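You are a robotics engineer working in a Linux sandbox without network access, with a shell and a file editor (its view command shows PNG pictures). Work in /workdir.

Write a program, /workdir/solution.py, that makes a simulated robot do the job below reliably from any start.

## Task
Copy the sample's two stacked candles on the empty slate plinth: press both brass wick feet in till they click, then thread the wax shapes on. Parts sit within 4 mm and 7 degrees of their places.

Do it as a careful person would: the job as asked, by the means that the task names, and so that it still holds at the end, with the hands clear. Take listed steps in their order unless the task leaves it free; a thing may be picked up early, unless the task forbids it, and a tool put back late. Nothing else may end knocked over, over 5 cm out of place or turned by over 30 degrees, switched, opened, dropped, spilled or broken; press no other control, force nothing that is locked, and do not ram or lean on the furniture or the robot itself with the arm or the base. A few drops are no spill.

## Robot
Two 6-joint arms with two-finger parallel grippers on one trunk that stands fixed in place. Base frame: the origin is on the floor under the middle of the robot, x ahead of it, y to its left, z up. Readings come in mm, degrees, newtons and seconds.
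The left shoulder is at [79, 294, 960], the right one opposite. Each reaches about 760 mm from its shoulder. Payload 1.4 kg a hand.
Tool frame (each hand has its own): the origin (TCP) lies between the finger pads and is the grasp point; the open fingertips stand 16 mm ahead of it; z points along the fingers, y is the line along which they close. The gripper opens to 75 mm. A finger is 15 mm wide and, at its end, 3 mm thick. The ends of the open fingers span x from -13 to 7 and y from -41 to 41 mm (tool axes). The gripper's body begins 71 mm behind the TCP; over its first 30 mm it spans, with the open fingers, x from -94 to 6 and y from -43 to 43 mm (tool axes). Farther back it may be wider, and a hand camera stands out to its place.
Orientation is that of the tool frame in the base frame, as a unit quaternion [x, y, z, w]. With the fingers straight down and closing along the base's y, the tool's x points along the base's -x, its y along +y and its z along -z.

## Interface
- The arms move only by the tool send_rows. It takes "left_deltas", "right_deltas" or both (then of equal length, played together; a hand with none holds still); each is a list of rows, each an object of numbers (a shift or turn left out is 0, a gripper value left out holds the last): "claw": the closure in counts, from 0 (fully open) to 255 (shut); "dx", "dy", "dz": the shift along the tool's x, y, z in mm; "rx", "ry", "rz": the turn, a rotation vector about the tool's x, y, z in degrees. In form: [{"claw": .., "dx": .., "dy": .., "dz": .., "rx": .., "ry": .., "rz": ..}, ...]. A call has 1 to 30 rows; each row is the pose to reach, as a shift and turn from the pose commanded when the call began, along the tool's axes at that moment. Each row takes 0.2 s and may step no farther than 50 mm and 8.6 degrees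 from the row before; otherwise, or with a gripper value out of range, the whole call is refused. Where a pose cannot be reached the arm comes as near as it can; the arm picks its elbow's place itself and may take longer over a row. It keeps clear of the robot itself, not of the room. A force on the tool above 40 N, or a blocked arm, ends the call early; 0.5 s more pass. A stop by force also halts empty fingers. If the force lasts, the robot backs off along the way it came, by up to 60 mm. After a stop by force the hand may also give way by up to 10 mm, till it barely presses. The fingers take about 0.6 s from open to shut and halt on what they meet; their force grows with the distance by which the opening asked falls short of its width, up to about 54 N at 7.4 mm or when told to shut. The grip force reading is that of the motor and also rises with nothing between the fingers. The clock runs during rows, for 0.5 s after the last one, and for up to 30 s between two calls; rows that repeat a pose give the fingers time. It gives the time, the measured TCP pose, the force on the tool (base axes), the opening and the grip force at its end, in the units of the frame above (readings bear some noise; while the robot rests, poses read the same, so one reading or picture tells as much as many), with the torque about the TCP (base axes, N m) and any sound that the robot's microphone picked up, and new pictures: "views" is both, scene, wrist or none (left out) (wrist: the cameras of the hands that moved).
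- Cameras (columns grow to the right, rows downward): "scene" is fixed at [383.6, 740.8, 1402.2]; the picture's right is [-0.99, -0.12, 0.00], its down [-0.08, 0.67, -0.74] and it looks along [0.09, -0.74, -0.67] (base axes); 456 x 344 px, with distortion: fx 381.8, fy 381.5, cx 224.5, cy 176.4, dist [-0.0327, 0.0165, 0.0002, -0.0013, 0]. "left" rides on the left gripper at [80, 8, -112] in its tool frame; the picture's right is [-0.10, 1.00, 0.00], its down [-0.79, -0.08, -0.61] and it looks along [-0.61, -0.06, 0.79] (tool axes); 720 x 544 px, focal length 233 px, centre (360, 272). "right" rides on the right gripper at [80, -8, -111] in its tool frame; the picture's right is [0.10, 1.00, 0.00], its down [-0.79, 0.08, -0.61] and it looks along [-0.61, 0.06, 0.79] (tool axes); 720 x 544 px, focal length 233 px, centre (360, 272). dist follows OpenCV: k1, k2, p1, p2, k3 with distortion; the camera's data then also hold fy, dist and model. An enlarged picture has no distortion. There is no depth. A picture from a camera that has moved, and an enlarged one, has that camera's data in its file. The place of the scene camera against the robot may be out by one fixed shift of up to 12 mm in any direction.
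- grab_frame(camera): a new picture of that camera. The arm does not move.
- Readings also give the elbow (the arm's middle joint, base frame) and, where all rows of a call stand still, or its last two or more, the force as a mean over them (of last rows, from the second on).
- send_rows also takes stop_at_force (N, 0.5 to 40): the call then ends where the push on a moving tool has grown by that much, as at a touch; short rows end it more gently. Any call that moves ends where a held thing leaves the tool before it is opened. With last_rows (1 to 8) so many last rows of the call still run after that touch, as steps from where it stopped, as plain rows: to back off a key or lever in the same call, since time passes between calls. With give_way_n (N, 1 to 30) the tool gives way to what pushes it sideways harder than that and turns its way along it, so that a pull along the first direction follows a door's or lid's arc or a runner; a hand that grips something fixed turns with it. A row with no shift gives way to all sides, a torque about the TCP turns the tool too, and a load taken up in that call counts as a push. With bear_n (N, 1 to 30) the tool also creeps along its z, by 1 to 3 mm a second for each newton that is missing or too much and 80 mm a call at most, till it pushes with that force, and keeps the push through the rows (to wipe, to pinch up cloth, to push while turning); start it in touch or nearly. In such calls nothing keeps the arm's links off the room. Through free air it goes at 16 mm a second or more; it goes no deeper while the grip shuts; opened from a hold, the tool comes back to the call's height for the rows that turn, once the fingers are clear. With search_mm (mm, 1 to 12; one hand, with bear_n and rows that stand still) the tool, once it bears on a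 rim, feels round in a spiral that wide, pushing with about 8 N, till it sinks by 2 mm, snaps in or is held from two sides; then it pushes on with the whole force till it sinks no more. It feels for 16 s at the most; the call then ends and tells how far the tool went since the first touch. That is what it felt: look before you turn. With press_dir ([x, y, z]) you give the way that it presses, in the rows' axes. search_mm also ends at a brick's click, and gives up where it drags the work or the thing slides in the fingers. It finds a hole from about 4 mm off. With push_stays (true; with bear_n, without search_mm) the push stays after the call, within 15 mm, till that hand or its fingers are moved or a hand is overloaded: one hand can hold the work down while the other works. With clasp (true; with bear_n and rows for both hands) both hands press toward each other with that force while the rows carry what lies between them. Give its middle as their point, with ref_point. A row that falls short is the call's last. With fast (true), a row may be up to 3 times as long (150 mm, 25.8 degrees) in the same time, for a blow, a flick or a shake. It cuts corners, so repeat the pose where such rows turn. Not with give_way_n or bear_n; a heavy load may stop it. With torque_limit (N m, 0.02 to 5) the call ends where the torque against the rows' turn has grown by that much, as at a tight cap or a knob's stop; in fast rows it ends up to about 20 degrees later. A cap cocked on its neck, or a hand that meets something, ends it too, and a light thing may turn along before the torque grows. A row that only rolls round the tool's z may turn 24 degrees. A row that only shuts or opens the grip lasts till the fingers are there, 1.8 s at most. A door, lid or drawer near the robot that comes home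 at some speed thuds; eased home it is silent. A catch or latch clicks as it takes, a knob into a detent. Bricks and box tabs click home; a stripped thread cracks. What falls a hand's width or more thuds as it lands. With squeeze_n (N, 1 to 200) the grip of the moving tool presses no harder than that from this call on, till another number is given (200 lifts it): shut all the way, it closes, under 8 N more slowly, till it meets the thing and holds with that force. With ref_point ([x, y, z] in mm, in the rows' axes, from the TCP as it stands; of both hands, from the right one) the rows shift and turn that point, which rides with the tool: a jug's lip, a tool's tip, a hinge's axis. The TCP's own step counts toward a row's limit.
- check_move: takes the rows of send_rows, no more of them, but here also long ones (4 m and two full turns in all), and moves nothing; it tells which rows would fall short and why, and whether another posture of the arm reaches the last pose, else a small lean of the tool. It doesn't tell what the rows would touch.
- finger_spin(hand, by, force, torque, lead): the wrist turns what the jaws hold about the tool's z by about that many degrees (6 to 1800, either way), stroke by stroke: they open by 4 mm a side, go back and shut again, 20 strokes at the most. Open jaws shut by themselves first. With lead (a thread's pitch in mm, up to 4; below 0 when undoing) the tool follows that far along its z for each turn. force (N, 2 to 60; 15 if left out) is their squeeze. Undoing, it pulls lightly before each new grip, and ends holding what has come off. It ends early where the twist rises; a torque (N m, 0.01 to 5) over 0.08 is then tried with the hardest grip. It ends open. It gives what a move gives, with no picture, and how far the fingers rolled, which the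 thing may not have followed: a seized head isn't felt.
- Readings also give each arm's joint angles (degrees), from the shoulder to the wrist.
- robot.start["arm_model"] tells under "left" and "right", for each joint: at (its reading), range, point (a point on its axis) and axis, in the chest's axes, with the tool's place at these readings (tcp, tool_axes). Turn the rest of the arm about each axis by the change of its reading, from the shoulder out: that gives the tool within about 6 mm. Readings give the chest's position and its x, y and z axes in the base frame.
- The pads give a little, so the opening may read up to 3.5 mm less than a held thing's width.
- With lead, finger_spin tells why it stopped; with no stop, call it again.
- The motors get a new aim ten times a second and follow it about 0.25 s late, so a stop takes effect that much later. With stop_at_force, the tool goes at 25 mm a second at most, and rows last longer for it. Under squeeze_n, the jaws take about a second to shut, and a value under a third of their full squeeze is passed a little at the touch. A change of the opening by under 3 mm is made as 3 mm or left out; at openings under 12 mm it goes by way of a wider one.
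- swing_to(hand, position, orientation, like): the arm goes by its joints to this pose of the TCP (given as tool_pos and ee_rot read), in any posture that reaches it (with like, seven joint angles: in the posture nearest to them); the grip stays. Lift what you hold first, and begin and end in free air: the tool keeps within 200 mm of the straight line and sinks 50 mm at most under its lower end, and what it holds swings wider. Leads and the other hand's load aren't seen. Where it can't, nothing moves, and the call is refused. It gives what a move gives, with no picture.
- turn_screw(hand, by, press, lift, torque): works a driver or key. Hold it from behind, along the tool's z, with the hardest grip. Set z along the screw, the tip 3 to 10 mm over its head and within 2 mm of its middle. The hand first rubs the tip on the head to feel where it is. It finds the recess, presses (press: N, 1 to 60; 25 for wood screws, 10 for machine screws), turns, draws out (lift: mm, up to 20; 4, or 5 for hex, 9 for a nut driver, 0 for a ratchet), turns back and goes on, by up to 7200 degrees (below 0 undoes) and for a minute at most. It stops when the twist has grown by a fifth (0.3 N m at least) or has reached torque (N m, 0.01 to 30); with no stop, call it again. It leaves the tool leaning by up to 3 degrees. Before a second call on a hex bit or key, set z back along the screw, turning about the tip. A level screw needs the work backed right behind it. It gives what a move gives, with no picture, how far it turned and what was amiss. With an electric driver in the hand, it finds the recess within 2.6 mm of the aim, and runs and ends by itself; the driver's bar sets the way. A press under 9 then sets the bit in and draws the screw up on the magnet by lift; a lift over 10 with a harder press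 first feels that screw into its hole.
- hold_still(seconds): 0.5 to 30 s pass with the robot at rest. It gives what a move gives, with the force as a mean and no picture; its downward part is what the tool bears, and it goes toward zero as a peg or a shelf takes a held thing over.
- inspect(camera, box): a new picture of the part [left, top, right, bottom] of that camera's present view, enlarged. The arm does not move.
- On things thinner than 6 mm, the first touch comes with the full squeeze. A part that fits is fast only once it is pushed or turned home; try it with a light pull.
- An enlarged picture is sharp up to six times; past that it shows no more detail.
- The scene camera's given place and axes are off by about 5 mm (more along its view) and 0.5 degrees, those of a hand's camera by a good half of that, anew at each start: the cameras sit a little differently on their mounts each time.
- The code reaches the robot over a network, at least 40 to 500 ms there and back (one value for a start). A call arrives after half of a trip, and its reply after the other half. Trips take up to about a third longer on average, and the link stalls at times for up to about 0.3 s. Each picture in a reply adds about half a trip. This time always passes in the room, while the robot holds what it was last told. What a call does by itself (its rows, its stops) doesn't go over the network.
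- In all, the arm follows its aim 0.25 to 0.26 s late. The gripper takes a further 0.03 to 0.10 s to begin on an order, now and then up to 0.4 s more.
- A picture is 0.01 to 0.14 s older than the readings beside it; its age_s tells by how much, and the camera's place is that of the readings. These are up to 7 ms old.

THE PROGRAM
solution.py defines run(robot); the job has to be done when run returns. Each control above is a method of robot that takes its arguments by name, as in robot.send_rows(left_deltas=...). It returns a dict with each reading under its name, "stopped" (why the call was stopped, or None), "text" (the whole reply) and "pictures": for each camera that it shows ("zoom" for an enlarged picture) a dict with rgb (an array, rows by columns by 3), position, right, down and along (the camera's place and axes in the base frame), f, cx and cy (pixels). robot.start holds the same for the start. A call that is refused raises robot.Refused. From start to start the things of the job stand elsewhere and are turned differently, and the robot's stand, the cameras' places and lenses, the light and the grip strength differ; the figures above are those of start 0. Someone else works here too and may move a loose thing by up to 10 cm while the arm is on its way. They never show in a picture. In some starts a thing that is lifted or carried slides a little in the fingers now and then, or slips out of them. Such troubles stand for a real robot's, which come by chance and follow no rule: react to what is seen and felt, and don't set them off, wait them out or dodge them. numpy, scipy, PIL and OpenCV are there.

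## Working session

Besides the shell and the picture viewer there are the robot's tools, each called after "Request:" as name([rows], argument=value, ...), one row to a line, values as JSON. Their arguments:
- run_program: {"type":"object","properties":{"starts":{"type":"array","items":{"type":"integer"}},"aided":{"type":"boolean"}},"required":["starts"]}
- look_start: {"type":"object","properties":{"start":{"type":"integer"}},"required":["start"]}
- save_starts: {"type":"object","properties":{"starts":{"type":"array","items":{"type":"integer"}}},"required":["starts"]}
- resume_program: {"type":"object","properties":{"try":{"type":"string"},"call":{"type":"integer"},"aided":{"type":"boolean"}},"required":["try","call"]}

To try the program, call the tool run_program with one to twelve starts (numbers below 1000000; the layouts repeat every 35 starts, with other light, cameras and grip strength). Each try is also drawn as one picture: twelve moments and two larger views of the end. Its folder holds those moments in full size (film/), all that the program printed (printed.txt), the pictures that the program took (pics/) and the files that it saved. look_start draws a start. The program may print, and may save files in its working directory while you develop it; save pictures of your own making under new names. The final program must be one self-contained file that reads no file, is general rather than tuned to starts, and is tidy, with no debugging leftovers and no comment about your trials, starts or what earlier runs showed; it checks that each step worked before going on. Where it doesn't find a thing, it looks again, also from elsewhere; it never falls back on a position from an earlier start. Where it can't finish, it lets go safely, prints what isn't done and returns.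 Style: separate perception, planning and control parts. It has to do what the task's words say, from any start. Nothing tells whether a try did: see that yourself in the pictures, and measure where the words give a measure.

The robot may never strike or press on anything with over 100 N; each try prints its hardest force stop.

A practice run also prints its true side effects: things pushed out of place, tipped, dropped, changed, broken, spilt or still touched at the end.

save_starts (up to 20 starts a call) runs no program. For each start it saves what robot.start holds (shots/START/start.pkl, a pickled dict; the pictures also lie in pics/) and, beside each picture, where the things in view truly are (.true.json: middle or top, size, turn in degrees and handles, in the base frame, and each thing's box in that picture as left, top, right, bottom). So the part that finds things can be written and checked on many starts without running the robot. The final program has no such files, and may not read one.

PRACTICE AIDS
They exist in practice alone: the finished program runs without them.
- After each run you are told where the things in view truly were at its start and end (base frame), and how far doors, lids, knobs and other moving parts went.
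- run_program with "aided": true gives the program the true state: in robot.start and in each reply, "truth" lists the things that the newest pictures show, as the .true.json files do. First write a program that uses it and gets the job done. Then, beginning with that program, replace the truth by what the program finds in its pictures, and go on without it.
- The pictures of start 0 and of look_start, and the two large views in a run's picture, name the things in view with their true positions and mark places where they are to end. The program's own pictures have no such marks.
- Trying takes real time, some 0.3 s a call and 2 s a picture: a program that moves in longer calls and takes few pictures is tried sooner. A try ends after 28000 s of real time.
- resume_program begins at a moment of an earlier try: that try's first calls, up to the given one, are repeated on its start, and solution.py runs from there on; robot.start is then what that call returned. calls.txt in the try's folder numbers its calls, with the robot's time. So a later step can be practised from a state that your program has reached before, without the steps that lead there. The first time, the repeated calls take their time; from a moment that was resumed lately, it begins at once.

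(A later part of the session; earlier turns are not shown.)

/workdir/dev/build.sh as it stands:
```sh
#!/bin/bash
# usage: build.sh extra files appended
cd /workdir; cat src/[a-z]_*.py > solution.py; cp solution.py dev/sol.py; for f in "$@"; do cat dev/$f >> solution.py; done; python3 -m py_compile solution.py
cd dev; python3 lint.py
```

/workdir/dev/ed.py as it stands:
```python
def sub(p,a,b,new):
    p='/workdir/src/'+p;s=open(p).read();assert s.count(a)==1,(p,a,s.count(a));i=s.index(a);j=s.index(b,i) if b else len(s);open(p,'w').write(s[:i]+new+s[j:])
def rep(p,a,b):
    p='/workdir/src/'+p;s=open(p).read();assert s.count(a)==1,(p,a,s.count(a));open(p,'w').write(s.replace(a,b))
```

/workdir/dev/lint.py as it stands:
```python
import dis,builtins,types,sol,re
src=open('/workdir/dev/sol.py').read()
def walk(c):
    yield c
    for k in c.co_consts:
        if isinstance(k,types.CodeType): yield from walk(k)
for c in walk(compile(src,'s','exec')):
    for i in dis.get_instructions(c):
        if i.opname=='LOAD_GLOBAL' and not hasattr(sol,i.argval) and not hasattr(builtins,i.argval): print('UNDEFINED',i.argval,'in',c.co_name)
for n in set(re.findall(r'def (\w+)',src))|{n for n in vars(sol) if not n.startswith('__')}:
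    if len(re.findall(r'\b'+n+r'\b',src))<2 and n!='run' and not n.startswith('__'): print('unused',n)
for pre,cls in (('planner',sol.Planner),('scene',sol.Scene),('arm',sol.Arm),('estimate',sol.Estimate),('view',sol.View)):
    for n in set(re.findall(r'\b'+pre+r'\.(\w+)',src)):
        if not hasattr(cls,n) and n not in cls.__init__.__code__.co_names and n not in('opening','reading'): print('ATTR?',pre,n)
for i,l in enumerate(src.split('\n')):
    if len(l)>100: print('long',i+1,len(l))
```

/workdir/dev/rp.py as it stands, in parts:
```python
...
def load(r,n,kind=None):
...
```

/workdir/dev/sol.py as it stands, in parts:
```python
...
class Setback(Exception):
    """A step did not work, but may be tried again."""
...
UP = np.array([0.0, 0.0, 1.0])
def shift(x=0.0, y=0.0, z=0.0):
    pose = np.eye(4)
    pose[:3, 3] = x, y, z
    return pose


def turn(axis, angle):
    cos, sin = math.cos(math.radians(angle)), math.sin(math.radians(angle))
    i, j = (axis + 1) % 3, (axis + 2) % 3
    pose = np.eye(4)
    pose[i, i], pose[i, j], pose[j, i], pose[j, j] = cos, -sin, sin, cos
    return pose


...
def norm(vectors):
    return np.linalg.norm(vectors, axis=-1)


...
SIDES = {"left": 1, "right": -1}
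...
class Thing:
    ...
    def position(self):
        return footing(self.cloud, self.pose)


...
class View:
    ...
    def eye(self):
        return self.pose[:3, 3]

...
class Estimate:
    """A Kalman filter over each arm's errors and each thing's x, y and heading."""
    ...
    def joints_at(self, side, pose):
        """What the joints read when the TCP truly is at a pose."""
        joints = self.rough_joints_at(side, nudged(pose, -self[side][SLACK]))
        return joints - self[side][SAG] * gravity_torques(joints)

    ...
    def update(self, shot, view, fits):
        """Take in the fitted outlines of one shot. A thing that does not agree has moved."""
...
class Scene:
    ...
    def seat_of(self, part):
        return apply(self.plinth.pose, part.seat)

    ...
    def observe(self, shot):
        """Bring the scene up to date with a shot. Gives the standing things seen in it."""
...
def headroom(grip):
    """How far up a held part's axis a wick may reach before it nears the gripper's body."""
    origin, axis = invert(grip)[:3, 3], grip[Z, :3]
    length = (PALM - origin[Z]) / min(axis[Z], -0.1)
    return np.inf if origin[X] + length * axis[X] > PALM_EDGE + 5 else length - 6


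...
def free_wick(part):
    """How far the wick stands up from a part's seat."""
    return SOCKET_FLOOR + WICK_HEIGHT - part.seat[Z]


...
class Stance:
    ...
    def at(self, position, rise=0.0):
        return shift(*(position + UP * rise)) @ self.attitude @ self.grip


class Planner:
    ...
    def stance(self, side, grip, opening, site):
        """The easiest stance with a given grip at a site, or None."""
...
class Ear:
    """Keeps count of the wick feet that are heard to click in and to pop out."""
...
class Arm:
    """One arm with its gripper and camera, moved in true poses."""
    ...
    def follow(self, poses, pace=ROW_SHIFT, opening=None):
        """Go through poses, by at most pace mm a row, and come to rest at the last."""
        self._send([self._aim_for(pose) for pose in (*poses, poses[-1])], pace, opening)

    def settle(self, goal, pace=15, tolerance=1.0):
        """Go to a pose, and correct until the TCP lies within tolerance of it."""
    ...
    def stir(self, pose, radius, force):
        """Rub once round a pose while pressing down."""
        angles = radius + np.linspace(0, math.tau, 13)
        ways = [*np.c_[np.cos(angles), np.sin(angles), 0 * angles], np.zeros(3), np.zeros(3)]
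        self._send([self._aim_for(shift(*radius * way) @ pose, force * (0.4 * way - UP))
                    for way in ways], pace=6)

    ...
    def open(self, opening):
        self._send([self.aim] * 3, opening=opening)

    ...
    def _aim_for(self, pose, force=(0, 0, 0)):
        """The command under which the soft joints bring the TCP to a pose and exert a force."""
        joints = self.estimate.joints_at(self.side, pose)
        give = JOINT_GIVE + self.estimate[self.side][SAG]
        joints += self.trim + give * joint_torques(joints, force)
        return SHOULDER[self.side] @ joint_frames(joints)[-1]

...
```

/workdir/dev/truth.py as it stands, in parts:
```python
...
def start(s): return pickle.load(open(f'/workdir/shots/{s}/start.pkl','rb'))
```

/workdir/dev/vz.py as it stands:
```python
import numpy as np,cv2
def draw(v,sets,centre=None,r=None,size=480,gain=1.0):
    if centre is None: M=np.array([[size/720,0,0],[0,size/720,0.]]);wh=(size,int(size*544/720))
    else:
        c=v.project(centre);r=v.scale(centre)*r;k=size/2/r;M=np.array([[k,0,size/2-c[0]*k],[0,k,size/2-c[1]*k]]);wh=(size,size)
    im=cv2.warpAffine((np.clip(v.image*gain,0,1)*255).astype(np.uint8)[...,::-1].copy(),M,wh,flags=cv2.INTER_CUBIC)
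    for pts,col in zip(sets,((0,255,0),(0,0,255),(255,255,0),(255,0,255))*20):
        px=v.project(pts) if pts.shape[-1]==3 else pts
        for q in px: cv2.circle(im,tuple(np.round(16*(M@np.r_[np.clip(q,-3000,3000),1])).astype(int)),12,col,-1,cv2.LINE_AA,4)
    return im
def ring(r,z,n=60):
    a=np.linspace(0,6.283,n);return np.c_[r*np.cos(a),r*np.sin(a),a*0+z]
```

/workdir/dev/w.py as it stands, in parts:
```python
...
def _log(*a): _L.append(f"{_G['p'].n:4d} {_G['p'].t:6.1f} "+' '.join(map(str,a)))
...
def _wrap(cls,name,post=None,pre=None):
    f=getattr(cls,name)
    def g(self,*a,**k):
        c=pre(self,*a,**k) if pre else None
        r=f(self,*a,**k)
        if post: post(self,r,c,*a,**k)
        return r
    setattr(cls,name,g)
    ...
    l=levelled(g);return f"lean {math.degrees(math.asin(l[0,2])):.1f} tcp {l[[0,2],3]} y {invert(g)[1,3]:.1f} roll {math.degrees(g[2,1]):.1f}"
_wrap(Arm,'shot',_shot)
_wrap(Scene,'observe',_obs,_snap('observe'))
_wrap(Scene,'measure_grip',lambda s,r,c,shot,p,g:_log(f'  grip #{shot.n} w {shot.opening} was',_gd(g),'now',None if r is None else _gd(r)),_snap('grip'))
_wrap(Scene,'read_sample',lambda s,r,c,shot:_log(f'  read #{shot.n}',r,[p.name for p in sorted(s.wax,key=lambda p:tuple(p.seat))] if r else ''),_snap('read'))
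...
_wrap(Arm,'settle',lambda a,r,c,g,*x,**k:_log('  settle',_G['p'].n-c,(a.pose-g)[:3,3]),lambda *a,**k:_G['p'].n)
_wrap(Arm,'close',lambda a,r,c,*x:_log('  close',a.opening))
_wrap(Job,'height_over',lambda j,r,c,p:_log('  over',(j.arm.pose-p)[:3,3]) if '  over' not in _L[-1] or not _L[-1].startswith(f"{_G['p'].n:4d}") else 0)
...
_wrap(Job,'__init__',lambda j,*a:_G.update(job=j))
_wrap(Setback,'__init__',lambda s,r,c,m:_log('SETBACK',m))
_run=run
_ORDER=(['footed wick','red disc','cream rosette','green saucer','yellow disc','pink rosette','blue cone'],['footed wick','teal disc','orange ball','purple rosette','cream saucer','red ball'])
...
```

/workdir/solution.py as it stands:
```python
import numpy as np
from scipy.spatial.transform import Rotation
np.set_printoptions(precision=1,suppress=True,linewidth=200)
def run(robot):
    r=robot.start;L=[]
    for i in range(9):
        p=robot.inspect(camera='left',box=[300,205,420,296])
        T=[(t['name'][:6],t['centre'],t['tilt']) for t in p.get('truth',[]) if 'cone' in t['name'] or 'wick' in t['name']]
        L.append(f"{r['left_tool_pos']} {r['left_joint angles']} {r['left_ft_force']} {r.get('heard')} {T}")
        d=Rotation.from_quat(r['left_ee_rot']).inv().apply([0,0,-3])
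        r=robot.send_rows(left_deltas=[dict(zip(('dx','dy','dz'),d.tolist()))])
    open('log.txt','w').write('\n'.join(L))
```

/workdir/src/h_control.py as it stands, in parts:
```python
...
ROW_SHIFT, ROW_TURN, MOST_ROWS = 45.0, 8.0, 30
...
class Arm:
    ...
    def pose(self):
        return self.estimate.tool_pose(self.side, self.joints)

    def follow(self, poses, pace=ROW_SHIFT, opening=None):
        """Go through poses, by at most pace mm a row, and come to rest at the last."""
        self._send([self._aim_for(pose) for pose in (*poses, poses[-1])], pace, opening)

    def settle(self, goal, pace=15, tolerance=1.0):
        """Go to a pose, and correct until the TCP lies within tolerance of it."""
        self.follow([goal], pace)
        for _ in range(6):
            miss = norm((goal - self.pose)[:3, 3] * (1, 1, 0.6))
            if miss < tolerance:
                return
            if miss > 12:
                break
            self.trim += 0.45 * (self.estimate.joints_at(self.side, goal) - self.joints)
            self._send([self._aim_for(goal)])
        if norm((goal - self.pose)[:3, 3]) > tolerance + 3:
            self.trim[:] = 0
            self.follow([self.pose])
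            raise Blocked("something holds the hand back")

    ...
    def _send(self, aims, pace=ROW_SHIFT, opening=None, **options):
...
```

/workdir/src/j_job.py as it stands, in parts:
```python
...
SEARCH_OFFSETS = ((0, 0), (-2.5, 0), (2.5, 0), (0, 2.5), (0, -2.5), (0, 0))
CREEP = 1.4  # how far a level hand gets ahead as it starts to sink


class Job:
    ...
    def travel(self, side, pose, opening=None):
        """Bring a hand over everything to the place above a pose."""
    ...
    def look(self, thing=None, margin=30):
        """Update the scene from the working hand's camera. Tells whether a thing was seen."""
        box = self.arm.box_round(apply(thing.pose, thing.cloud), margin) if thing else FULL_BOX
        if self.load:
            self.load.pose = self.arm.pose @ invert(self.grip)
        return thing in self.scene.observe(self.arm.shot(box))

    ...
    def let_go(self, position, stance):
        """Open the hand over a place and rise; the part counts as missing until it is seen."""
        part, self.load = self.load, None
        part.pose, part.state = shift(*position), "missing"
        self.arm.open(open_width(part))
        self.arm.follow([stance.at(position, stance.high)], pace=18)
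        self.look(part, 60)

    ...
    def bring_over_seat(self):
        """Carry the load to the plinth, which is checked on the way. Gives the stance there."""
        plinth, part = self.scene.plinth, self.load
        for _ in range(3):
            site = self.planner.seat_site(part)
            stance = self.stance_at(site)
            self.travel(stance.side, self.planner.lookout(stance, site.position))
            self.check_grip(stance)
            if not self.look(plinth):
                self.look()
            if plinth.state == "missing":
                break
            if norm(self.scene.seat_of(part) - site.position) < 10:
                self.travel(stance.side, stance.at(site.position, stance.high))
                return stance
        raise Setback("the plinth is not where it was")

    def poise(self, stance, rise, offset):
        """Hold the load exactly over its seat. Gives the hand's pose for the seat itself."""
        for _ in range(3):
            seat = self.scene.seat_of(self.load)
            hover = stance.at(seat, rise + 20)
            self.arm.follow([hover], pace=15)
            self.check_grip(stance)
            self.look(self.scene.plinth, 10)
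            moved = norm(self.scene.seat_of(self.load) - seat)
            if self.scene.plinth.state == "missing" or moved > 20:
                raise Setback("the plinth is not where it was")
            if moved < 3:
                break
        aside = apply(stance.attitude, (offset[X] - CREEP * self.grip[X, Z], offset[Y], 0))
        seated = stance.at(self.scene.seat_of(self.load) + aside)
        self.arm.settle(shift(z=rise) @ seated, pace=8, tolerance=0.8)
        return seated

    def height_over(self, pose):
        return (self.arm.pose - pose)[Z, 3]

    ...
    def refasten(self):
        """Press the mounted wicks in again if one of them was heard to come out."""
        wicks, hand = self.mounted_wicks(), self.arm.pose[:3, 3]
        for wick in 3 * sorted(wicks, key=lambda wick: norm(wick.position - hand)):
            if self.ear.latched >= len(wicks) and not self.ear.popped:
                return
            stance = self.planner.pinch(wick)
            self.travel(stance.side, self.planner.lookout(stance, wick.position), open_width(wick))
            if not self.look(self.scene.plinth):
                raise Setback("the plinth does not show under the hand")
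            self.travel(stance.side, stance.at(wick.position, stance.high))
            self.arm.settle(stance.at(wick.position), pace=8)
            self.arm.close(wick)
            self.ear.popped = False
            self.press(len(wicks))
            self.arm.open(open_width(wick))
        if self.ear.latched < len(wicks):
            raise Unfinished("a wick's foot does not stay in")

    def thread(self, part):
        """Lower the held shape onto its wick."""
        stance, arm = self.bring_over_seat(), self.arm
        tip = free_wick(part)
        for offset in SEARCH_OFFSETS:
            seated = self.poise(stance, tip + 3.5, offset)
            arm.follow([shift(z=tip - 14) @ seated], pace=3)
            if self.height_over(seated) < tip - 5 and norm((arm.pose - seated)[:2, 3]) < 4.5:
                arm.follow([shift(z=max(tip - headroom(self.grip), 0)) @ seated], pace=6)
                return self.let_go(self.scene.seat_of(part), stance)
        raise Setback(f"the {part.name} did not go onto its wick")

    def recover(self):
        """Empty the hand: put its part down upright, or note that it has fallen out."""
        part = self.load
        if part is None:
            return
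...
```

View /workdir/dev/a.png

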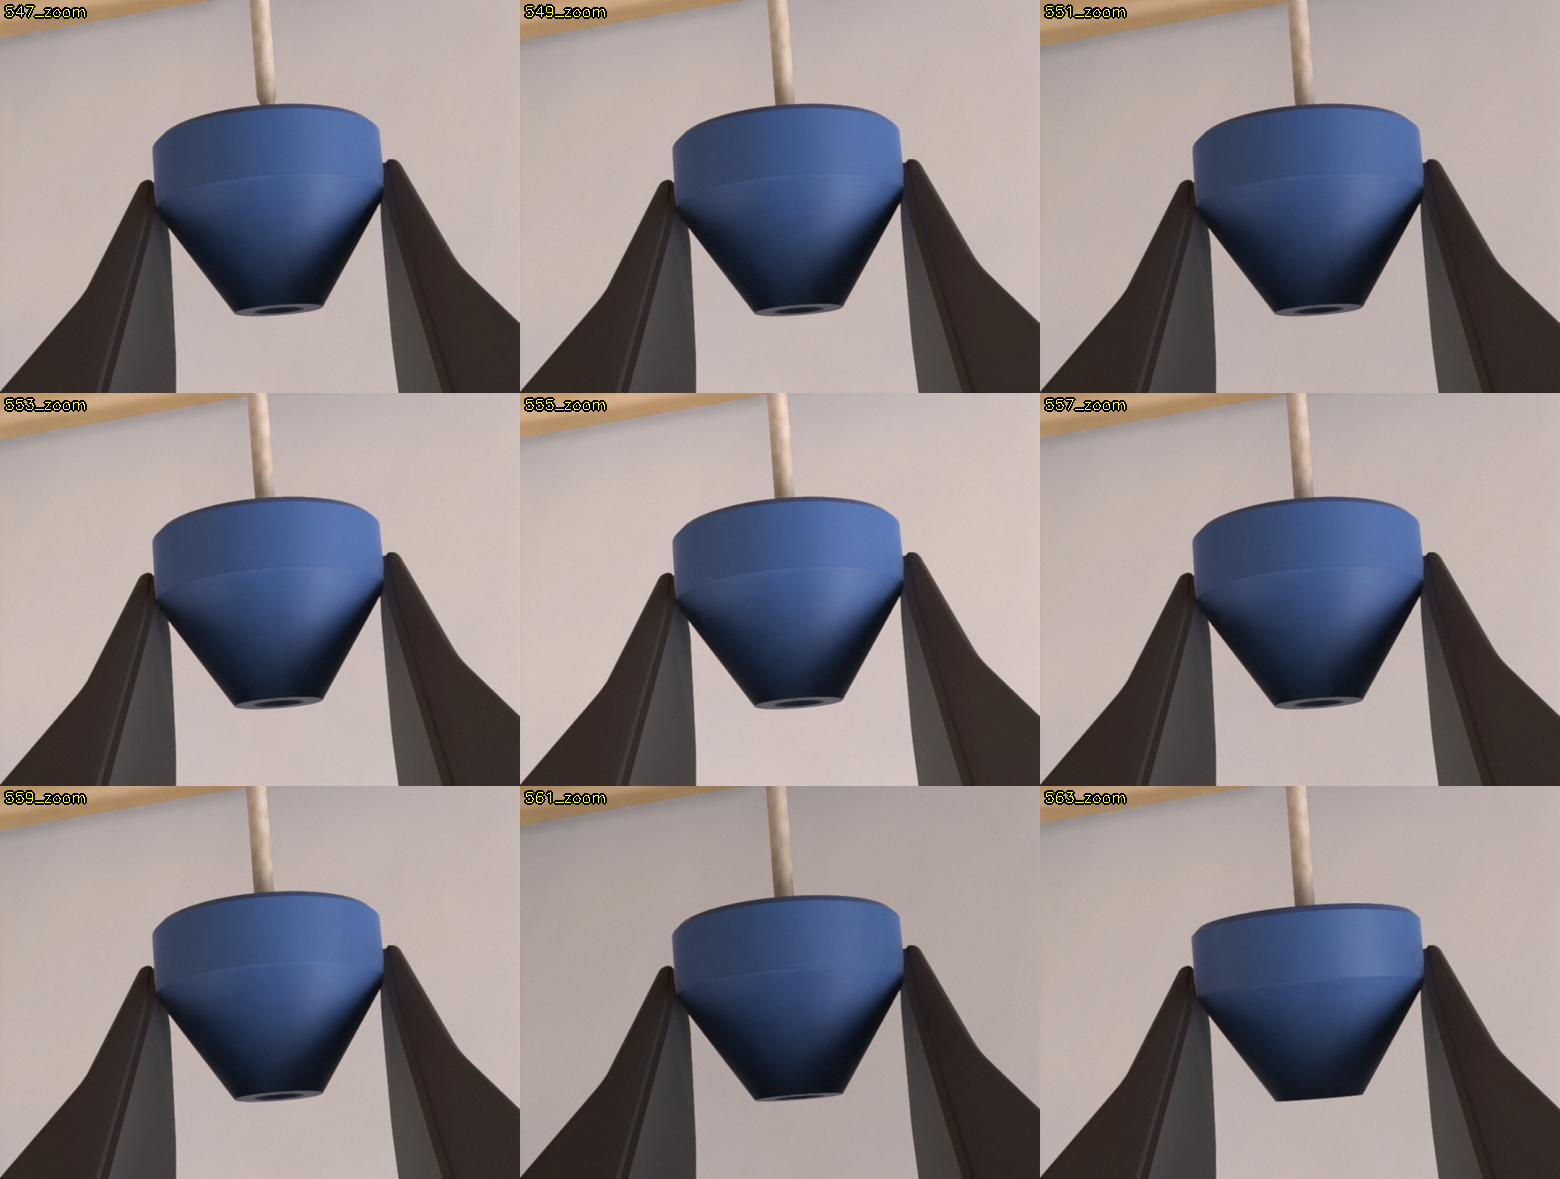

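```bash
cd /workdir/dev && cat > probe6.py <<'E'


np.set_printoptions(precision=1,suppress=True,linewidth=200)
def run(robot):
    st=robot.start;side=min(SIDES,key=lambda s:st[f'{s}_gripper_width']+100*(abs(st[f'{s}_tool_pos'][1])>450))
    st['pictures']={side:{'f':233}};est=Estimate({side:np.eye(4)});ear=Ear();arm=Arm(robot,side,est,ear)
    arm.aim=arm._aim_for(arm.pose);g=arm.pose;h=math.degrees(math.atan2(-g[0,1],g[1,1]));F=turn(Z,h)[:3,:3];L=[]
    def truth():
        T=robot.inspect(camera=side,box=[200,60,520,302]).get('truth',[]);p=max((t for t in T if 'wax' in t['name']),key=lambda t:t['centre'][2])
        w=min((t for t in T if 'wick' in t['name']),key=lambda t:norm(np.subtract(t['centre'],p['centre'])))
        return (np.subtract(p['centre'],w['centre'])@F)[:2],p['tilt']
    for o in [(0,0),(1,0),(-1.5,0),(-2.5,0),(-3.5,0),(-1,1.5),(-1,-1.5),(-1,2.5),(-1,-2.5),(2,0),(-4.5,0),(-1,3.3),(-1,-3.3)]:
        tip=shift(*F@(*o,-3.5))@g
        arm.follow([shift(z=20)@tip],pace=8);arm.settle(shift(z=3.5)@tip,pace=8,tolerance=.8);t=truth()
        e=lambda:(arm.pose-tip)[:3,3]@F
        arm.follow([shift(z=-12)@tip],pace=3);R=[e()]
        for r in (2,4,6):
            if e()[2]>-7: arm.stir(shift(z=-12)@tip,r,0);R.append(e())
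        L.append(f'{o} true {t} '+' '.join(map(str,R))+f' pop {ear.popped}')
        if ear.popped: break
    open('log.txt','w').write('\n'.join(L)+'\n')
E
./build.sh probe6.py; grep -B3 -A2 ' 249 ' ../runs/024_start37/log.txt | cut -c1-140;  grep -A6 ' 216 ' ../runs/024_start35/log.txt | cut -c1-140
```

```text
 240  496.9   grip #240 w 49.3 was lean 45.3 tcp [-3.7 17.3] y 0.0 roll 0.0 now lean 45.3 tcp [-3.1 17.3] y -0.1 roll -0.2
 241  496.9   look #241 right f344 n=4 0.1s
 248  505.7   settle 7 [ 0.7 -0.7 -0.5]
 249  508.0   over [ 2.8  1.1 91.3]
 251  509.6   grip #251 w 49.3 was lean 45.3 tcp [-3.4 17.3] y 0.0 roll 0.0 now lean 48.6 tcp [-3.3 17. ] y -0.2 roll 0.1
 252  509.6   look #252 right f340 n=4 0.1s
 216  429.4   grip #216 w 36.3 was lean 44.8 tcp [-3.4 17.4] y 0.0 roll 0.0 now lean 44.7 tcp [-3.  17.4] y 0.1 roll 0.0
 217  429.4   look #217 right f689 n=3 P 0.1s
 221  433.5   settle 4 [ 0.2  0.1 -0.3]
 222  435.5   over [ 0.2 -0.5 98.6]
 223  439.5    HEARD pop None
 223  439.5   let go [-0.2 -1.1  8.7]
 226  443.1   look #226 right f591 n=4 P 0.1s orange ball:missing>mounted@[483.4  12.7]
```

Request:
resume_program(try="024_start38", call=495, aided=true)

```text
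start 38: the program ran to its end; ended at 974 s after 114 calls; force stops 0; side effects: sc blue cone is still touched; picture: runs/027_start38/film.png
truly, at the start (base frame, mm): empty slate plinth middle [577.0, 156.0, 750.0], turned -175.0 degrees; red wax disc middle [503.0, -358.0, 748.0], turned -102.0 degrees; cream wax rosette middle [352.0, 136.0, 749.0], turned -101.0 degrees; green wax saucer middle [292.0, -104.0, 751.0], turned 149.0 degrees; yellow wax disc middle [305.0, 5.0, 748.0], turned -11.0 degrees; pink wax rosette middle [465.0, -183.0, 749.0], turned -94.0 degrees; blue wax cone middle [326.0, 325.0, 753.0], turned 169.0 degrees; teal wax disc middle [455.0, 263.0, 748.0], turned 174.0 degrees; orange wax ball middle [380.0, -129.0, 755.0], turned 149.0 degrees; purple wax rosette middle [327.0, -282.0, 749.0], turned -60.0 degrees; cream wax saucer middle [506.0, -12.0, 751.0], turned 153.0 degrees; red wax ball middle [619.0, -258.0, 755.0], turned 85.0 degrees; footed wick middle [583.0, -175.0, 811.0], turned -94.0 degrees; footed wick middle [304.0, -188.0, 811.0], turned 159.0 degrees
truly, at the end (base frame, mm): empty slate plinth middle [577.0, 156.0, 750.0], turned -175.0 degrees; red wax disc middle [629.0, 160.0, 777.0], turned -82.0 degrees; cream wax rosette middle [629.0, 160.0, 794.0], turned -61.0 degrees; green wax saucer middle [629.0, 160.0, 814.0], turned -140.0 degrees; yellow wax disc middle [629.0, 160.0, 833.0], turned 40.0 degrees; pink wax rosette middle [629.0, 160.0, 850.0], turned -64.0 degrees; blue wax cone middle [628.0, 160.0, 903.0], turned 80.0 degrees; teal wax disc middle [525.0, 150.0, 777.0], turned 14.0 degrees; orange wax ball middle [525.0, 151.0, 800.0], turned -40.0 degrees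; purple wax rosette middle [525.0, 151.0, 824.0], turned -2.0 degrees; cream wax saucer middle [526.0, 151.0, 844.0], turned 173.0 degrees; red wax ball middle [525.0, 151.0, 870.0], turned 124.0 degrees; footed wick middle [628.0, 160.0, 826.0], turned -132.0 degrees; footed wick middle [525.0, 151.0, 826.0], turned -162.0 degrees; finished sample middle [723.0, -44.0, 818.0], turned -102.0 degrees
```

```bash
cd /workdir && cat runs/027*/log.txt
```

```text
(0, 0) true (array([-0.2,  1. ]), 0) [-0.9 -0.2 -8.8] pop False
(1, 0) true (array([0.8, 1.2]), 0) [ -1.7   0.1 -11.4] pop False
(-1.5, 0) true (array([-1.2,  0.8]), 0) [ 0.9  0.6 -8.8] pop False
(-2.5, 0) true (array([-2.3,  1.6]), 0) [ 1.4  0.4 -7.1] pop False
(-3.5, 0) true (array([-2.3,  1.6]), 0) [ 1.4  0.2 -6.8] [  1.7   0.3 -11.9] pop False
(-1, 1.5) true (array([-0.3,  2. ]), 0) [ 0.2 -0.9 -7.5] pop False
(-1, -1.5) true (array([0., 0.]), 0) [ 0.8 -0.2 -5.6] [ -0.5  -0.4 -14.1] pop False
(-1, 2.5) true (array([-0.5,  3. ]), 0) [ 1.4 -1.6 -4.9] [ -0.5  -1.6 -13.7] pop False
(-1, -2.5) true (array([-0.8, -1.2]), 0) [ 0.7 -0.4 -4.5] [ -0.7   0.1 -11.7] pop False
(2, 0) true (array([2.8, 1.5]), 0) [-0.2  1.2 -3.5] [ -2.3   0.7 -13.3] pop False
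(-4.5, 0) true (array([-3.1,  0.5]), 1) [ 2.5 -0.  -5.6] [  2.5   0.2 -11.6] pop False
(-1, 3.3) true (array([-0.7,  3.9]), 0) [ 3.7 -0.4 -1.3] [ 5.7 -0.4 -1.3] [ 4.8 -0.  -1.5] [ 7.9  0.9 -1.1] pop False
(-1, -3.3) true (array([-0.8, -1.2]), 1) [-0.1  1.  -7.6] pop False
```

```bash
cd /workdir/dev && cat > probe7.py <<'E'


np.set_printoptions(precision=1,suppress=True,linewidth=200)
def run(robot):
    st=robot.start;side=min(SIDES,key=lambda s:st[f'{s}_gripper_width']+100*(abs(st[f'{s}_tool_pos'][1])>450))
    st['pictures']={side:{'f':233}};est=Estimate({side:np.eye(4)});ear=Ear();arm=Arm(robot,side,est,ear)
    arm.aim=arm._aim_for(arm.pose);g=arm.pose;h=math.degrees(math.atan2(-g[0,1],g[1,1]));F=turn(Z,h)[:3,:3];L=[f'{side} {h} {arm.joints}']
    def truth():
        T=robot.inspect(camera=side,box=[200,60,520,302]).get('truth',[]);p=max((t for t in T if 'orange' in t['name']),key=lambda t:t['centre'][2])
        w=min((t for t in T if 'wick' in t['name']),key=lambda t:norm(np.subtract(t['centre'],p['centre'])))
        return (np.subtract(p['centre'],w['centre'])@F)[:2],p['tilt'],w['tilt']
    e=lambda:(arm.pose-shift(z=-98)@g)[:3,3]@F
    def helix(a,b,r,back,pace=3):
        zs=np.linspace(a,b,int(abs(b-a)/pace)+1)[1:]
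        return [shift(*F@(-back+r*math.cos(i*1.05),r*math.sin(i*1.05),z))@g for i,z in enumerate(zs)]
    for r,back,pace in [(2,0,3),(2,0,6),(0,2,6),(0,0,3),(0,0,6),(2,-2,3),(0,-2,6),(0,-4,6)]:
        arm.follow(helix(0,-98,r,back,pace),pace=8)
        L.append(f'{r,back,pace} {e()} {truth()} pop {ear.popped}')
        if ear.popped: break
        arm.follow(helix(-98,30,2,0),pace=8)
        L.append(f'  up {e()} pop {ear.popped}')
        if ear.popped: break
        arm.follow([g],pace=3)
        if e()[2]>103: arm.stir(g,2,0)
    open('log.txt','w').write('\n'.join(L)+'\n')
E
./build.sh probe7.py; cd ..; grep -h 'let go' runs/024_*/log.txt | sed 's/.*\[//; s/\]//' | awk '{print int($3)}' | sort -n | uniq -c | tr '\n' ';'
```

```text
      2 -1;     40 0;     30 1;     17 2;     17 3;     12 4;     12 5;     11 6;      5 7;      2 8;      3 9;      1 10;      2 11;      2 12;      2 15;      1 17;      1 19;
```

Request:
resume_program(try="024_start35", call=222, aided=true)

```text
start 35: the program ran to its end; ended at 443 s after 3 calls; force stops 0; side effects: sc orange ball is still touched; picture: runs/028_start35/film.png
truly, at the start (base frame, mm): empty slate plinth middle [480.0, 70.0, 750.0], turned -90.0 degrees; red wax disc middle [510.0, -368.0, 748.0], turned -58.0 degrees; cream wax rosette middle [375.0, 274.0, 749.0], turned -124.0 degrees; green wax saucer middle [348.0, -302.0, 751.0], turned 148.0 degrees; yellow wax disc middle [494.0, 371.0, 748.0], turned 165.0 degrees; pink wax rosette middle [354.0, -57.0, 749.0], turned -65.0 degrees; blue wax cone middle [557.0, 274.0, 753.0], turned 159.0 degrees; teal wax disc middle [375.0, 75.0, 748.0], turned 88.0 degrees; orange wax ball middle [541.0, -153.0, 755.0], turned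 -56.0 degrees; purple wax rosette middle [588.0, -78.0, 749.0], turned -62.0 degrees; cream wax saucer middle [481.0, 240.0, 751.0], turned -34.0 degrees; red wax ball middle [470.0, -203.0, 755.0], turned 51.0 degrees; footed wick middle [673.0, 313.0, 811.0], turned 148.0 degrees; footed wick middle [673.0, -1.0, 811.0], turned -89.0 degrees
truly, at the end (base frame, mm): empty slate plinth middle [480.0, 70.0, 750.0], turned -90.0 degrees; red wax disc middle [480.0, 122.0, 777.0], turned -69.0 degrees; cream wax rosette middle [480.0, 123.0, 794.0], turned -36.0 degrees; green wax saucer middle [348.0, -302.0, 751.0], turned 148.0 degrees; yellow wax disc middle [494.0, 371.0, 748.0], turned 165.0 degrees; pink wax rosette middle [354.0, -57.0, 749.0], turned -65.0 degrees; blue wax cone middle [557.0, 274.0, 753.0], turned 159.0 degrees; teal wax disc middle [482.0, 20.0, 779.0], turned 39.0 degrees; orange wax ball middle [483.0, 22.0, 802.0], turned -35.0 degrees; purple wax rosette middle [588.0, -78.0, 749.0], turned -62.0 degrees; cream wax saucer middle [481.0, 240.0, 751.0], turned -34.0 degrees; red wax ball middle [470.0, -203.0, 755.0], turned 51.0 degrees; footed wick middle [480.0, 122.0, 826.0], turned 132.0 degrees; footed wick middle [484.0, 23.0, 828.0], turned -75.0 degrees; sample sign middle [778.0, -143.0, 766.0], turned -109.0 degrees; finished sample middle [794.0, 174.0, 818.0], turned -92.0 degrees
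```

```bash
cd /workdir && cat runs/028*/log.txt
```

```text
right 37.61530638448652 [37.  28.5 95.5  9.8 -2.2  1.3]
(2, 0, 3) [3.  0.5 2.4] (array([-1.4, -0.2]), 5, 5) pop True
```

```bash
cd /workdir/dev && python3 - <<'E'
from rp import *
sc,sh,_=load('24.35',217,'observe');sc.observe(sh)
s=open('probe7.py').read()
s=s.replace("ear=Ear();",f"est.mean[:]={sc.estimate['right'].round(4).tolist()};ear=Ear();")
s=s.replace("[(2,0,3),(2,0,6),(0,2,6),(0,0,3),(0,0,6),(2,-2,3),(0,-2,6),(0,-4,6)]","[(0,2,6),(1.5,1,3),(2,0,3),(0,4,6),(0,6,6),(0,0,3),(0,0,6),(2,-2,3),(0,-2,6),(0,-4,6)]").replace("helix(-98,30,2,0)","helix(-98,30,0,0)")
open('probe7.py','w').write(s)
E
./build.sh probe7.py; python3 - <<'E'
import glob,re,numpy as np
R=[]
for f in sorted(glob.glob('/workdir/runs/02[14]_*/log.txt')):
    L=open(f).read().split('\n');low=0
    for i,l in enumerate(L):
        if 'stance h' in l: low=float(l.split('low')[1].split()[0])
        if '== ' in l: name=l.split()[-1]
        if 'grip #' in l: lean=float(l.split('lean')[1].split()[0])
        if 'let go' in l and name!='wick' and ('over' in L[i-1] or 'pop' in L[i-1]):
            z=float(l.split('[')[1].strip(']').split()[2]);R.append((lean,name,z-low,low))
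for lo,hi in ((-40,5),(5,22),(22,38),(38,70)):
    for n in ('disc','rosette','saucer','ball','cone'):
        print(lo,hi,n,np.sort(np.round([r[2] for r in R if lo<r[0]<=hi and r[1]==n])).astype(int))
E
```

```text
-40 5 disc [1 1 1 1 1 1 1 1 1 1 1 1 2 3 3 3 3 4 4 4 4 5 5 5 5 5 6 6 7]
-40 5 rosette [0 0 1 1 1 1 1 1 2 2 2 2 2 2 2 2 2 3 3 3 3 4 4 5]
-40 5 saucer [0 0 2 2 3 4 4 5]
-40 5 ball [0 1 2 2 2 2 2 3 3 3 4 4 4 5 5 5 8]
-40 5 cone [0 2 3 6]
5 22 disc [0 1 1 1 2 2 3 3 4 4 5]
5 22 rosette [0 1 1 1 2 2 2 3 4 5 5 6 6 7]
5 22 saucer [0 3 4 4 5 5 5]
5 22 ball [ 2  2  3  3  3 31]
5 22 cone [-1  0  3  4  4  5  6  6]
22 38 disc [6]
22 38 rosette [0 0 1 1 2 2 2 2 2 3 3 4 6 6 6]
22 38 saucer [0 0 1 2 3 5 5 6 6 7]
22 38 ball [ 1  1  2  2  4  7 29]
22 38 cone [1 2 2]
38 70 disc [0 0 1 1 1 2 2 2 3 3 3 4 4 4 5 6 6 6 7 7 7 7 8 8]
38 70 rosette [-2  0  1  2  2  2  4  4  4  5  5]
38 70 saucer [1 1 1 1 1 2 2 2 2 3 3 3 4 4 5 6 6]
38 70 ball [1 1 2 3 3 3 3 3 4 4 4 5 6 6]
38 70 cone [1 1 2 2 2 2]
```

Request:
resume_program(try="024_start35", call=222, aided=true)

```text
start 35: the program ran to its end; ended at 586 s after 44 calls; force stops 0; side effects: sc orange ball is still touched; picture: runs/029_start35/film.png
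truly, at the start (base frame, mm): empty slate plinth middle [480.0, 70.0, 750.0], turned -90.0 degrees; red wax disc middle [510.0, -368.0, 748.0], turned -58.0 degrees; cream wax rosette middle [375.0, 274.0, 749.0], turned -124.0 degrees; green wax saucer middle [348.0, -302.0, 751.0], turned 148.0 degrees; yellow wax disc middle [494.0, 371.0, 748.0], turned 165.0 degrees; pink wax rosette middle [354.0, -57.0, 749.0], turned -65.0 degrees; blue wax cone middle [557.0, 274.0, 753.0], turned 159.0 degrees; teal wax disc middle [375.0, 75.0, 748.0], turned 88.0 degrees; orange wax ball middle [541.0, -153.0, 755.0], turned -56.0 degrees; purple wax rosette middle [588.0, -78.0, 749.0], turned -62.0 degrees; cream wax saucer middle [481.0, 240.0, 751.0], turned -34.0 degrees; red wax ball middle [470.0, -203.0, 755.0], turned 51.0 degrees; footed wick middle [673.0, 313.0, 811.0], turned 148.0 degrees; footed wick middle [673.0, -1.0, 811.0], turned -89.0 degrees
truly, at the end (base frame, mm): empty slate plinth middle [480.0, 70.0, 750.0], turned -90.0 degrees; red wax disc middle [481.0, 122.0, 777.0], turned -69.0 degrees; cream wax rosette middle [480.0, 122.0, 794.0], turned -36.0 degrees; green wax saucer middle [348.0, -302.0, 751.0], turned 148.0 degrees; yellow wax disc middle [494.0, 371.0, 748.0], turned 165.0 degrees; blue wax cone middle [557.0, 274.0, 753.0], turned 159.0 degrees; teal wax disc middle [478.0, 17.0, 780.0], turned 40.0 degrees; orange wax ball middle [469.0, 10.0, 938.0], turned -37.0 degrees; purple wax rosette middle [588.0, -78.0, 749.0], turned -62.0 degrees; cream wax saucer middle [481.0, 240.0, 751.0], turned -34.0 degrees; red wax ball middle [470.0, -203.0, 755.0], turned 51.0 degrees; footed wick middle [480.0, 122.0, 826.0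], turned 132.0 degrees; footed wick middle [475.0, 15.0, 828.0], turned -74.0 degrees; sample sign middle [778.0, -143.0, 766.0], turned -109.0 degrees; finished sample middle [794.0, 174.0, 818.0], turned -92.0 degrees
```

```bash
cd /workdir && cat runs/029*/log.txt
```

```text
right 40.088581586884494 [37.  28.5 95.5  9.8 -2.2  1.3]
(0, 2, 6) [-1.  -1.2  1.1] (array([0., 0.]), 4, 0) pop False
  up [ -0.8  -0.4 120.4] pop False
(1.5, 1, 3) [-0.8 -0.3  1.2] (array([0., 0.]), 3, 0) pop False
  up [ -0.3   0.5 119.5] pop False
(2, 0, 3) [-0.4 -0.8  2.1] (array([0., 0.]), 4, 0) pop False
  up [  0.3   0.2 120. ] pop False
(0, 4, 6) [-1.4 -0.4  1.1] (array([-0.8,  0.6]), 3, 0) pop False
  up [  0.1   0.2 120.5] pop False
(0, 6, 6) [-1.7 -0.6  2.2] (array([-0.8,  0.6]), 2, 0) pop False
  up [  0.4   0.2 121.2] pop False
(0, 0, 3) [-0.7 -0.9  1.8] (array([0., 0.]), 3, 0) pop False
  up [  0.3   0.2 120.1] pop False
(0, 0, 6) [-0.5 -1.1  1.7] (array([0., 0.]), 3, 0) pop False
  up [  0.6   0.  119.8] pop False
(2, -2, 3) [14.1 -0.6 12.2] (array([-0.8,  0.6]), 1, 0) pop False
  up [  0.8  -0.2 119.4] pop True
```

```bash
cd /workdir/dev && python3 - <<'E'
from ed import *
sub('h_control.py','    def follow(self','    def settle','''    def follow(self, poses, pace=ROW_SHIFT, opening=None, force=0.0):
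        """Go through poses, by at most pace mm a row, and come to rest at the last."""
        aims = [self._aim_for(pose, -force * UP) for pose in (*poses, poses[-1])]
        self._send(aims, pace, opening)

''')
sub('j_job.py','''        tip = free_wick(part)
        for offset''','''        raise Setback(f"the {part.name} did not go onto''','''        tip = free_wick(part)
        for offset in SEARCH_OFFSETS:
            seated = self.poise(stance, tip + 3.5, offset)
            entered = shift(z=tip - 12) @ seated
            arm.follow([entered], pace=3)
            for radius in (2, 3):
                if self.height_over(entered) > 5:
                    arm.stir(entered, radius, SLIDE_FORCE / 2)
            if self.height_over(entered) < 5 and norm((arm.pose - seated)[:2, 3]) < 4.5:
                lowest = shift(z=max(tip - headroom(self.grip), 0) + 2) @ seated
                arm.follow([entered, lowest], pace=5, force=SLIDE_FORCE)
                return self.let_go(self.scene.seat_of(part), stance)
''')
rep('j_job.py','''CREEP = 1.4  # how far a level hand gets ahead as it starts to sink
''','''CREEP = 1.4  # how far a level hand gets ahead as it starts to bear on something
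SLIDE_FORCE = 0.8  # N; a straight push keeps a shape from jamming on its wick
''')
rep('j_job.py','''            if not self.look(self.scene.plinth):
                raise Setback("the plinth does not show under the hand")
''','''            self.look(self.scene.plinth)
            self.check_plinth()
''')
rep('j_job.py','''            moved = norm(self.scene.seat_of(self.load) - seat)
            if self.scene.plinth.state == "missing" or moved > 20:
                raise Setback("the plinth is not where it was")
            if moved < 3:
                break
''','''            moved = norm(self.scene.seat_of(self.load) - seat)
            self.check_plinth(moved < 20)
            if moved < 3:
                break
''')
sub('j_job.py','''            if plinth.state == "missing":
                break
''','''    def poise''','''            self.check_plinth()
            if norm(self.scene.seat_of(part) - site.position) < 10:
                self.travel(stance.side, stance.at(site.position, stance.high))
                return stance
        raise Setback("the plinth keeps moving")

    def check_plinth(self, near=True):
        if self.scene.plinth.state == "missing" or not near:
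            raise Setback("the plinth is not where it was")

''')
s=open('w.py').read()
s=s.replace("_wrap(Arm,'close'","_wrap(Arm,'_send',lambda a,*x,**k:_G.setdefault('trace',[]).append(a.pose[:3,3]))\n_wrap(Arm,'settle',None,lambda a,g,*x,**k:_G.update(trace=[],goal=g))\n_wrap(Blocked,'__init__',lambda *a:_log('  TRACE',*[t-_G['goal'][:3,3] for t in _G['trace']],_G['job'].arm.joints))\n_wrap(Arm,'close'")
s=s.replace("_wrap(Setback,'__init__',lambda s,r,c,m:_log('SETBACK',m))\n","")
s=s.replace("_wrap(Arm,'shot',_shot)\n","_wrap(Arm,'shot',_shot)\n_wrap(Setback,'__init__',lambda s,r,c,m:_log('SETBACK',m))\n")
open('w.py','w').write(s)
E
./build.sh; cd ..; cat > solution.py <<'E'
def run(robot):
    r=robot.start
    p=robot.inspect(camera='right',box=[200,60,520,302])
    print(r['right_tool_pos'],r['right_joint angles'],r['right_ft_force'],[(t['name'][:6],t['centre'],t['tilt']) for t in p.get('truth',[]) if 'orange' in t['name'] or 'wick' in t['name']])
E
```

```text
(no output)
```

Request:
resume_program(try="024_start31", call=262, aided=true)

```text
start 31: the program ran to its end; ended at 606 s after 1 calls; force stops 0; side effects: sc orange ball is still touched; picture: runs/030_start31/film.png
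truly, at the start (base frame, mm): empty slate plinth middle [590.0, 28.0, 750.0], turned -22.0 degrees; red wax disc middle [609.0, -420.0, 748.0], turned -48.0 degrees; cream wax rosette middle [383.0, 120.0, 749.0], turned -97.0 degrees; green wax saucer middle [500.0, -445.0, 751.0], turned 147.0 degrees; yellow wax disc middle [392.0, 250.0, 748.0], turned 165.0 degrees; pink wax rosette middle [414.0, -247.0, 749.0], turned -101.0 degrees; blue wax cone middle [380.0, -8.0, 753.0], turned 77.0 degrees; teal wax disc middle [636.0, 339.0, 748.0], turned -6.0 degrees; orange wax ball middle [486.0, -128.0, 755.0], turned -7.0 degrees; purple wax rosette middle [522.0, -196.0, 749.0], turned -85.0 degrees; cream wax saucer middle [518.0, 260.0, 751.0], turned 177.0 degrees; red wax ball middle [416.0, -149.0, 755.0], turned -100.0 degrees; footed wick middle [673.0, 190.0, 811.0], turned -169.0 degrees; footed wick middle [662.0, -130.0, 811.0], turned -99.0 degrees
truly, at the end (base frame, mm): empty slate plinth middle [589.0, 28.0, 750.0], turned -22.0 degrees; red wax disc middle [541.0, 48.0, 777.0], turned 12.0 degrees; cream wax rosette middle [541.0, 48.0, 794.0], turned -178.0 degrees; green wax saucer middle [500.0, -445.0, 751.0], turned 147.0 degrees; yellow wax disc middle [392.0, 250.0, 748.0], turned 165.0 degrees; pink wax rosette middle [414.0, -247.0, 749.0], turned -101.0 degrees; blue wax cone middle [380.0, -8.0, 753.0], turned 77.0 degrees; teal wax disc middle [638.0, 9.0, 777.0], turned -47.0 degrees; orange wax ball middle [636.0, 8.0, 912.0], turned -77.0 degrees; purple wax rosette middle [522.0, -196.0, 749.0], turned -85.0 degrees; cream wax saucer middle [518.0, 260.0, 751.0], turned 177.0 degrees; red wax ball middle [416.0, -149.0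, 755.0], turned -100.0 degrees; footed wick middle [541.0, 47.0, 826.0], turned 171.0 degrees; footed wick middle [638.0, 9.0, 826.0], turned -88.0 degrees; finished sample middle [872.0, 26.0, 818.0], turned -127.0 degrees; sample sign middle [776.0, -192.0, 766.0], turned -116.0 degrees
[632.9, 6.3, 916.0] [25.6, 59.2, 0.0, 42.3, 29.7, 78.4, -7.0] [0.5, -0.1, 0.1] [('orange', [636.0, 8.0, 912.0], 1), ('footed', [541.0, 47.0, 826.0], 0), ('footed', [638.0, 9.0, 826.0], 0)]
```

```bash
cd /workdir/dev && python3 - <<'E'
from ed import *
sub('h_control.py','''        self.follow([goal], pace)
        for _ in range(6):''','''            self.trim[:] = 0''','''
        def miss():
            return norm((goal - self.pose)[:3, 3] * (1, 1, 0.6))

        self.follow([goal], pace)
        for _ in range(6):
            if tolerance < miss() < 12:
                self.trim += 0.45 * (self.estimate.joints_at(self.side, goal) - self.joints)
                self._send([self._aim_for(goal)])
        if miss() > tolerance + 2.7:
''')
E
cat > d.py <<'E'

# dev only: let go of the load now and then, to exercise the recovery
import random as _rd
def _follow(arm,poses,pace=ROW_SHIFT,opening=None,force=0.0,f=Arm.follow):
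    job=_G['job'];R=_G.setdefault('rng',_rd.Random(round(job.arms['left'].robot.start['pictures']['left']['f']*1000)+SEED))
    part=job.load;n=_G.get('drops',0)
    if part and n<MOST and len(poses)>12 and part.shape.name in RATE and R.random()<RATE[part.shape.name] and _G.setdefault('dropped',[]).count(part)<1:
        k=R.randrange(2,len(poses)-6)
        if norm(poses[k+3][:2,3]-job.scene.plinth.position[:2])>NEAR:
            _G['drops']=n+1;_G['dropped'].append(part);_log('PROVOKED',part.name,poses[k+3][:3,3])
            f(arm,poses[:k]);f(arm,poses[k:k+4],opening=arm.opening+9)
            raise Setback('dropped')
    return f(arm,poses,pace,opening,force)
Arm.follow=_follow
SEED,MOST,NEAR=0,4,120
RATE={'wick foot':.6,'ball':.6,'cone':.9,'saucer':.25,'disc':.08,'rosette':.1}
E
./build.sh w.py d.py; sed -n '/def settle/,/def push/p' ../src/h_control.py
```

```text
    def settle(self, goal, pace=15, tolerance=1.0):
        """Go to a pose, and correct until the TCP lies within tolerance of it."""

        def miss():
            return norm((goal - self.pose)[:3, 3] * (1, 1, 0.6))

        self.follow([goal], pace)
        for _ in range(6):
            if tolerance < miss() < 12:
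                self.trim += 0.45 * (self.estimate.joints_at(self.side, goal) - self.joints)
                self._send([self._aim_for(goal)])
        if miss() > tolerance + 2.7:
            self.trim[:] = 0
            self.follow([self.pose])
            raise Blocked("something holds the hand back")

    def push(self, pose, forces):
```

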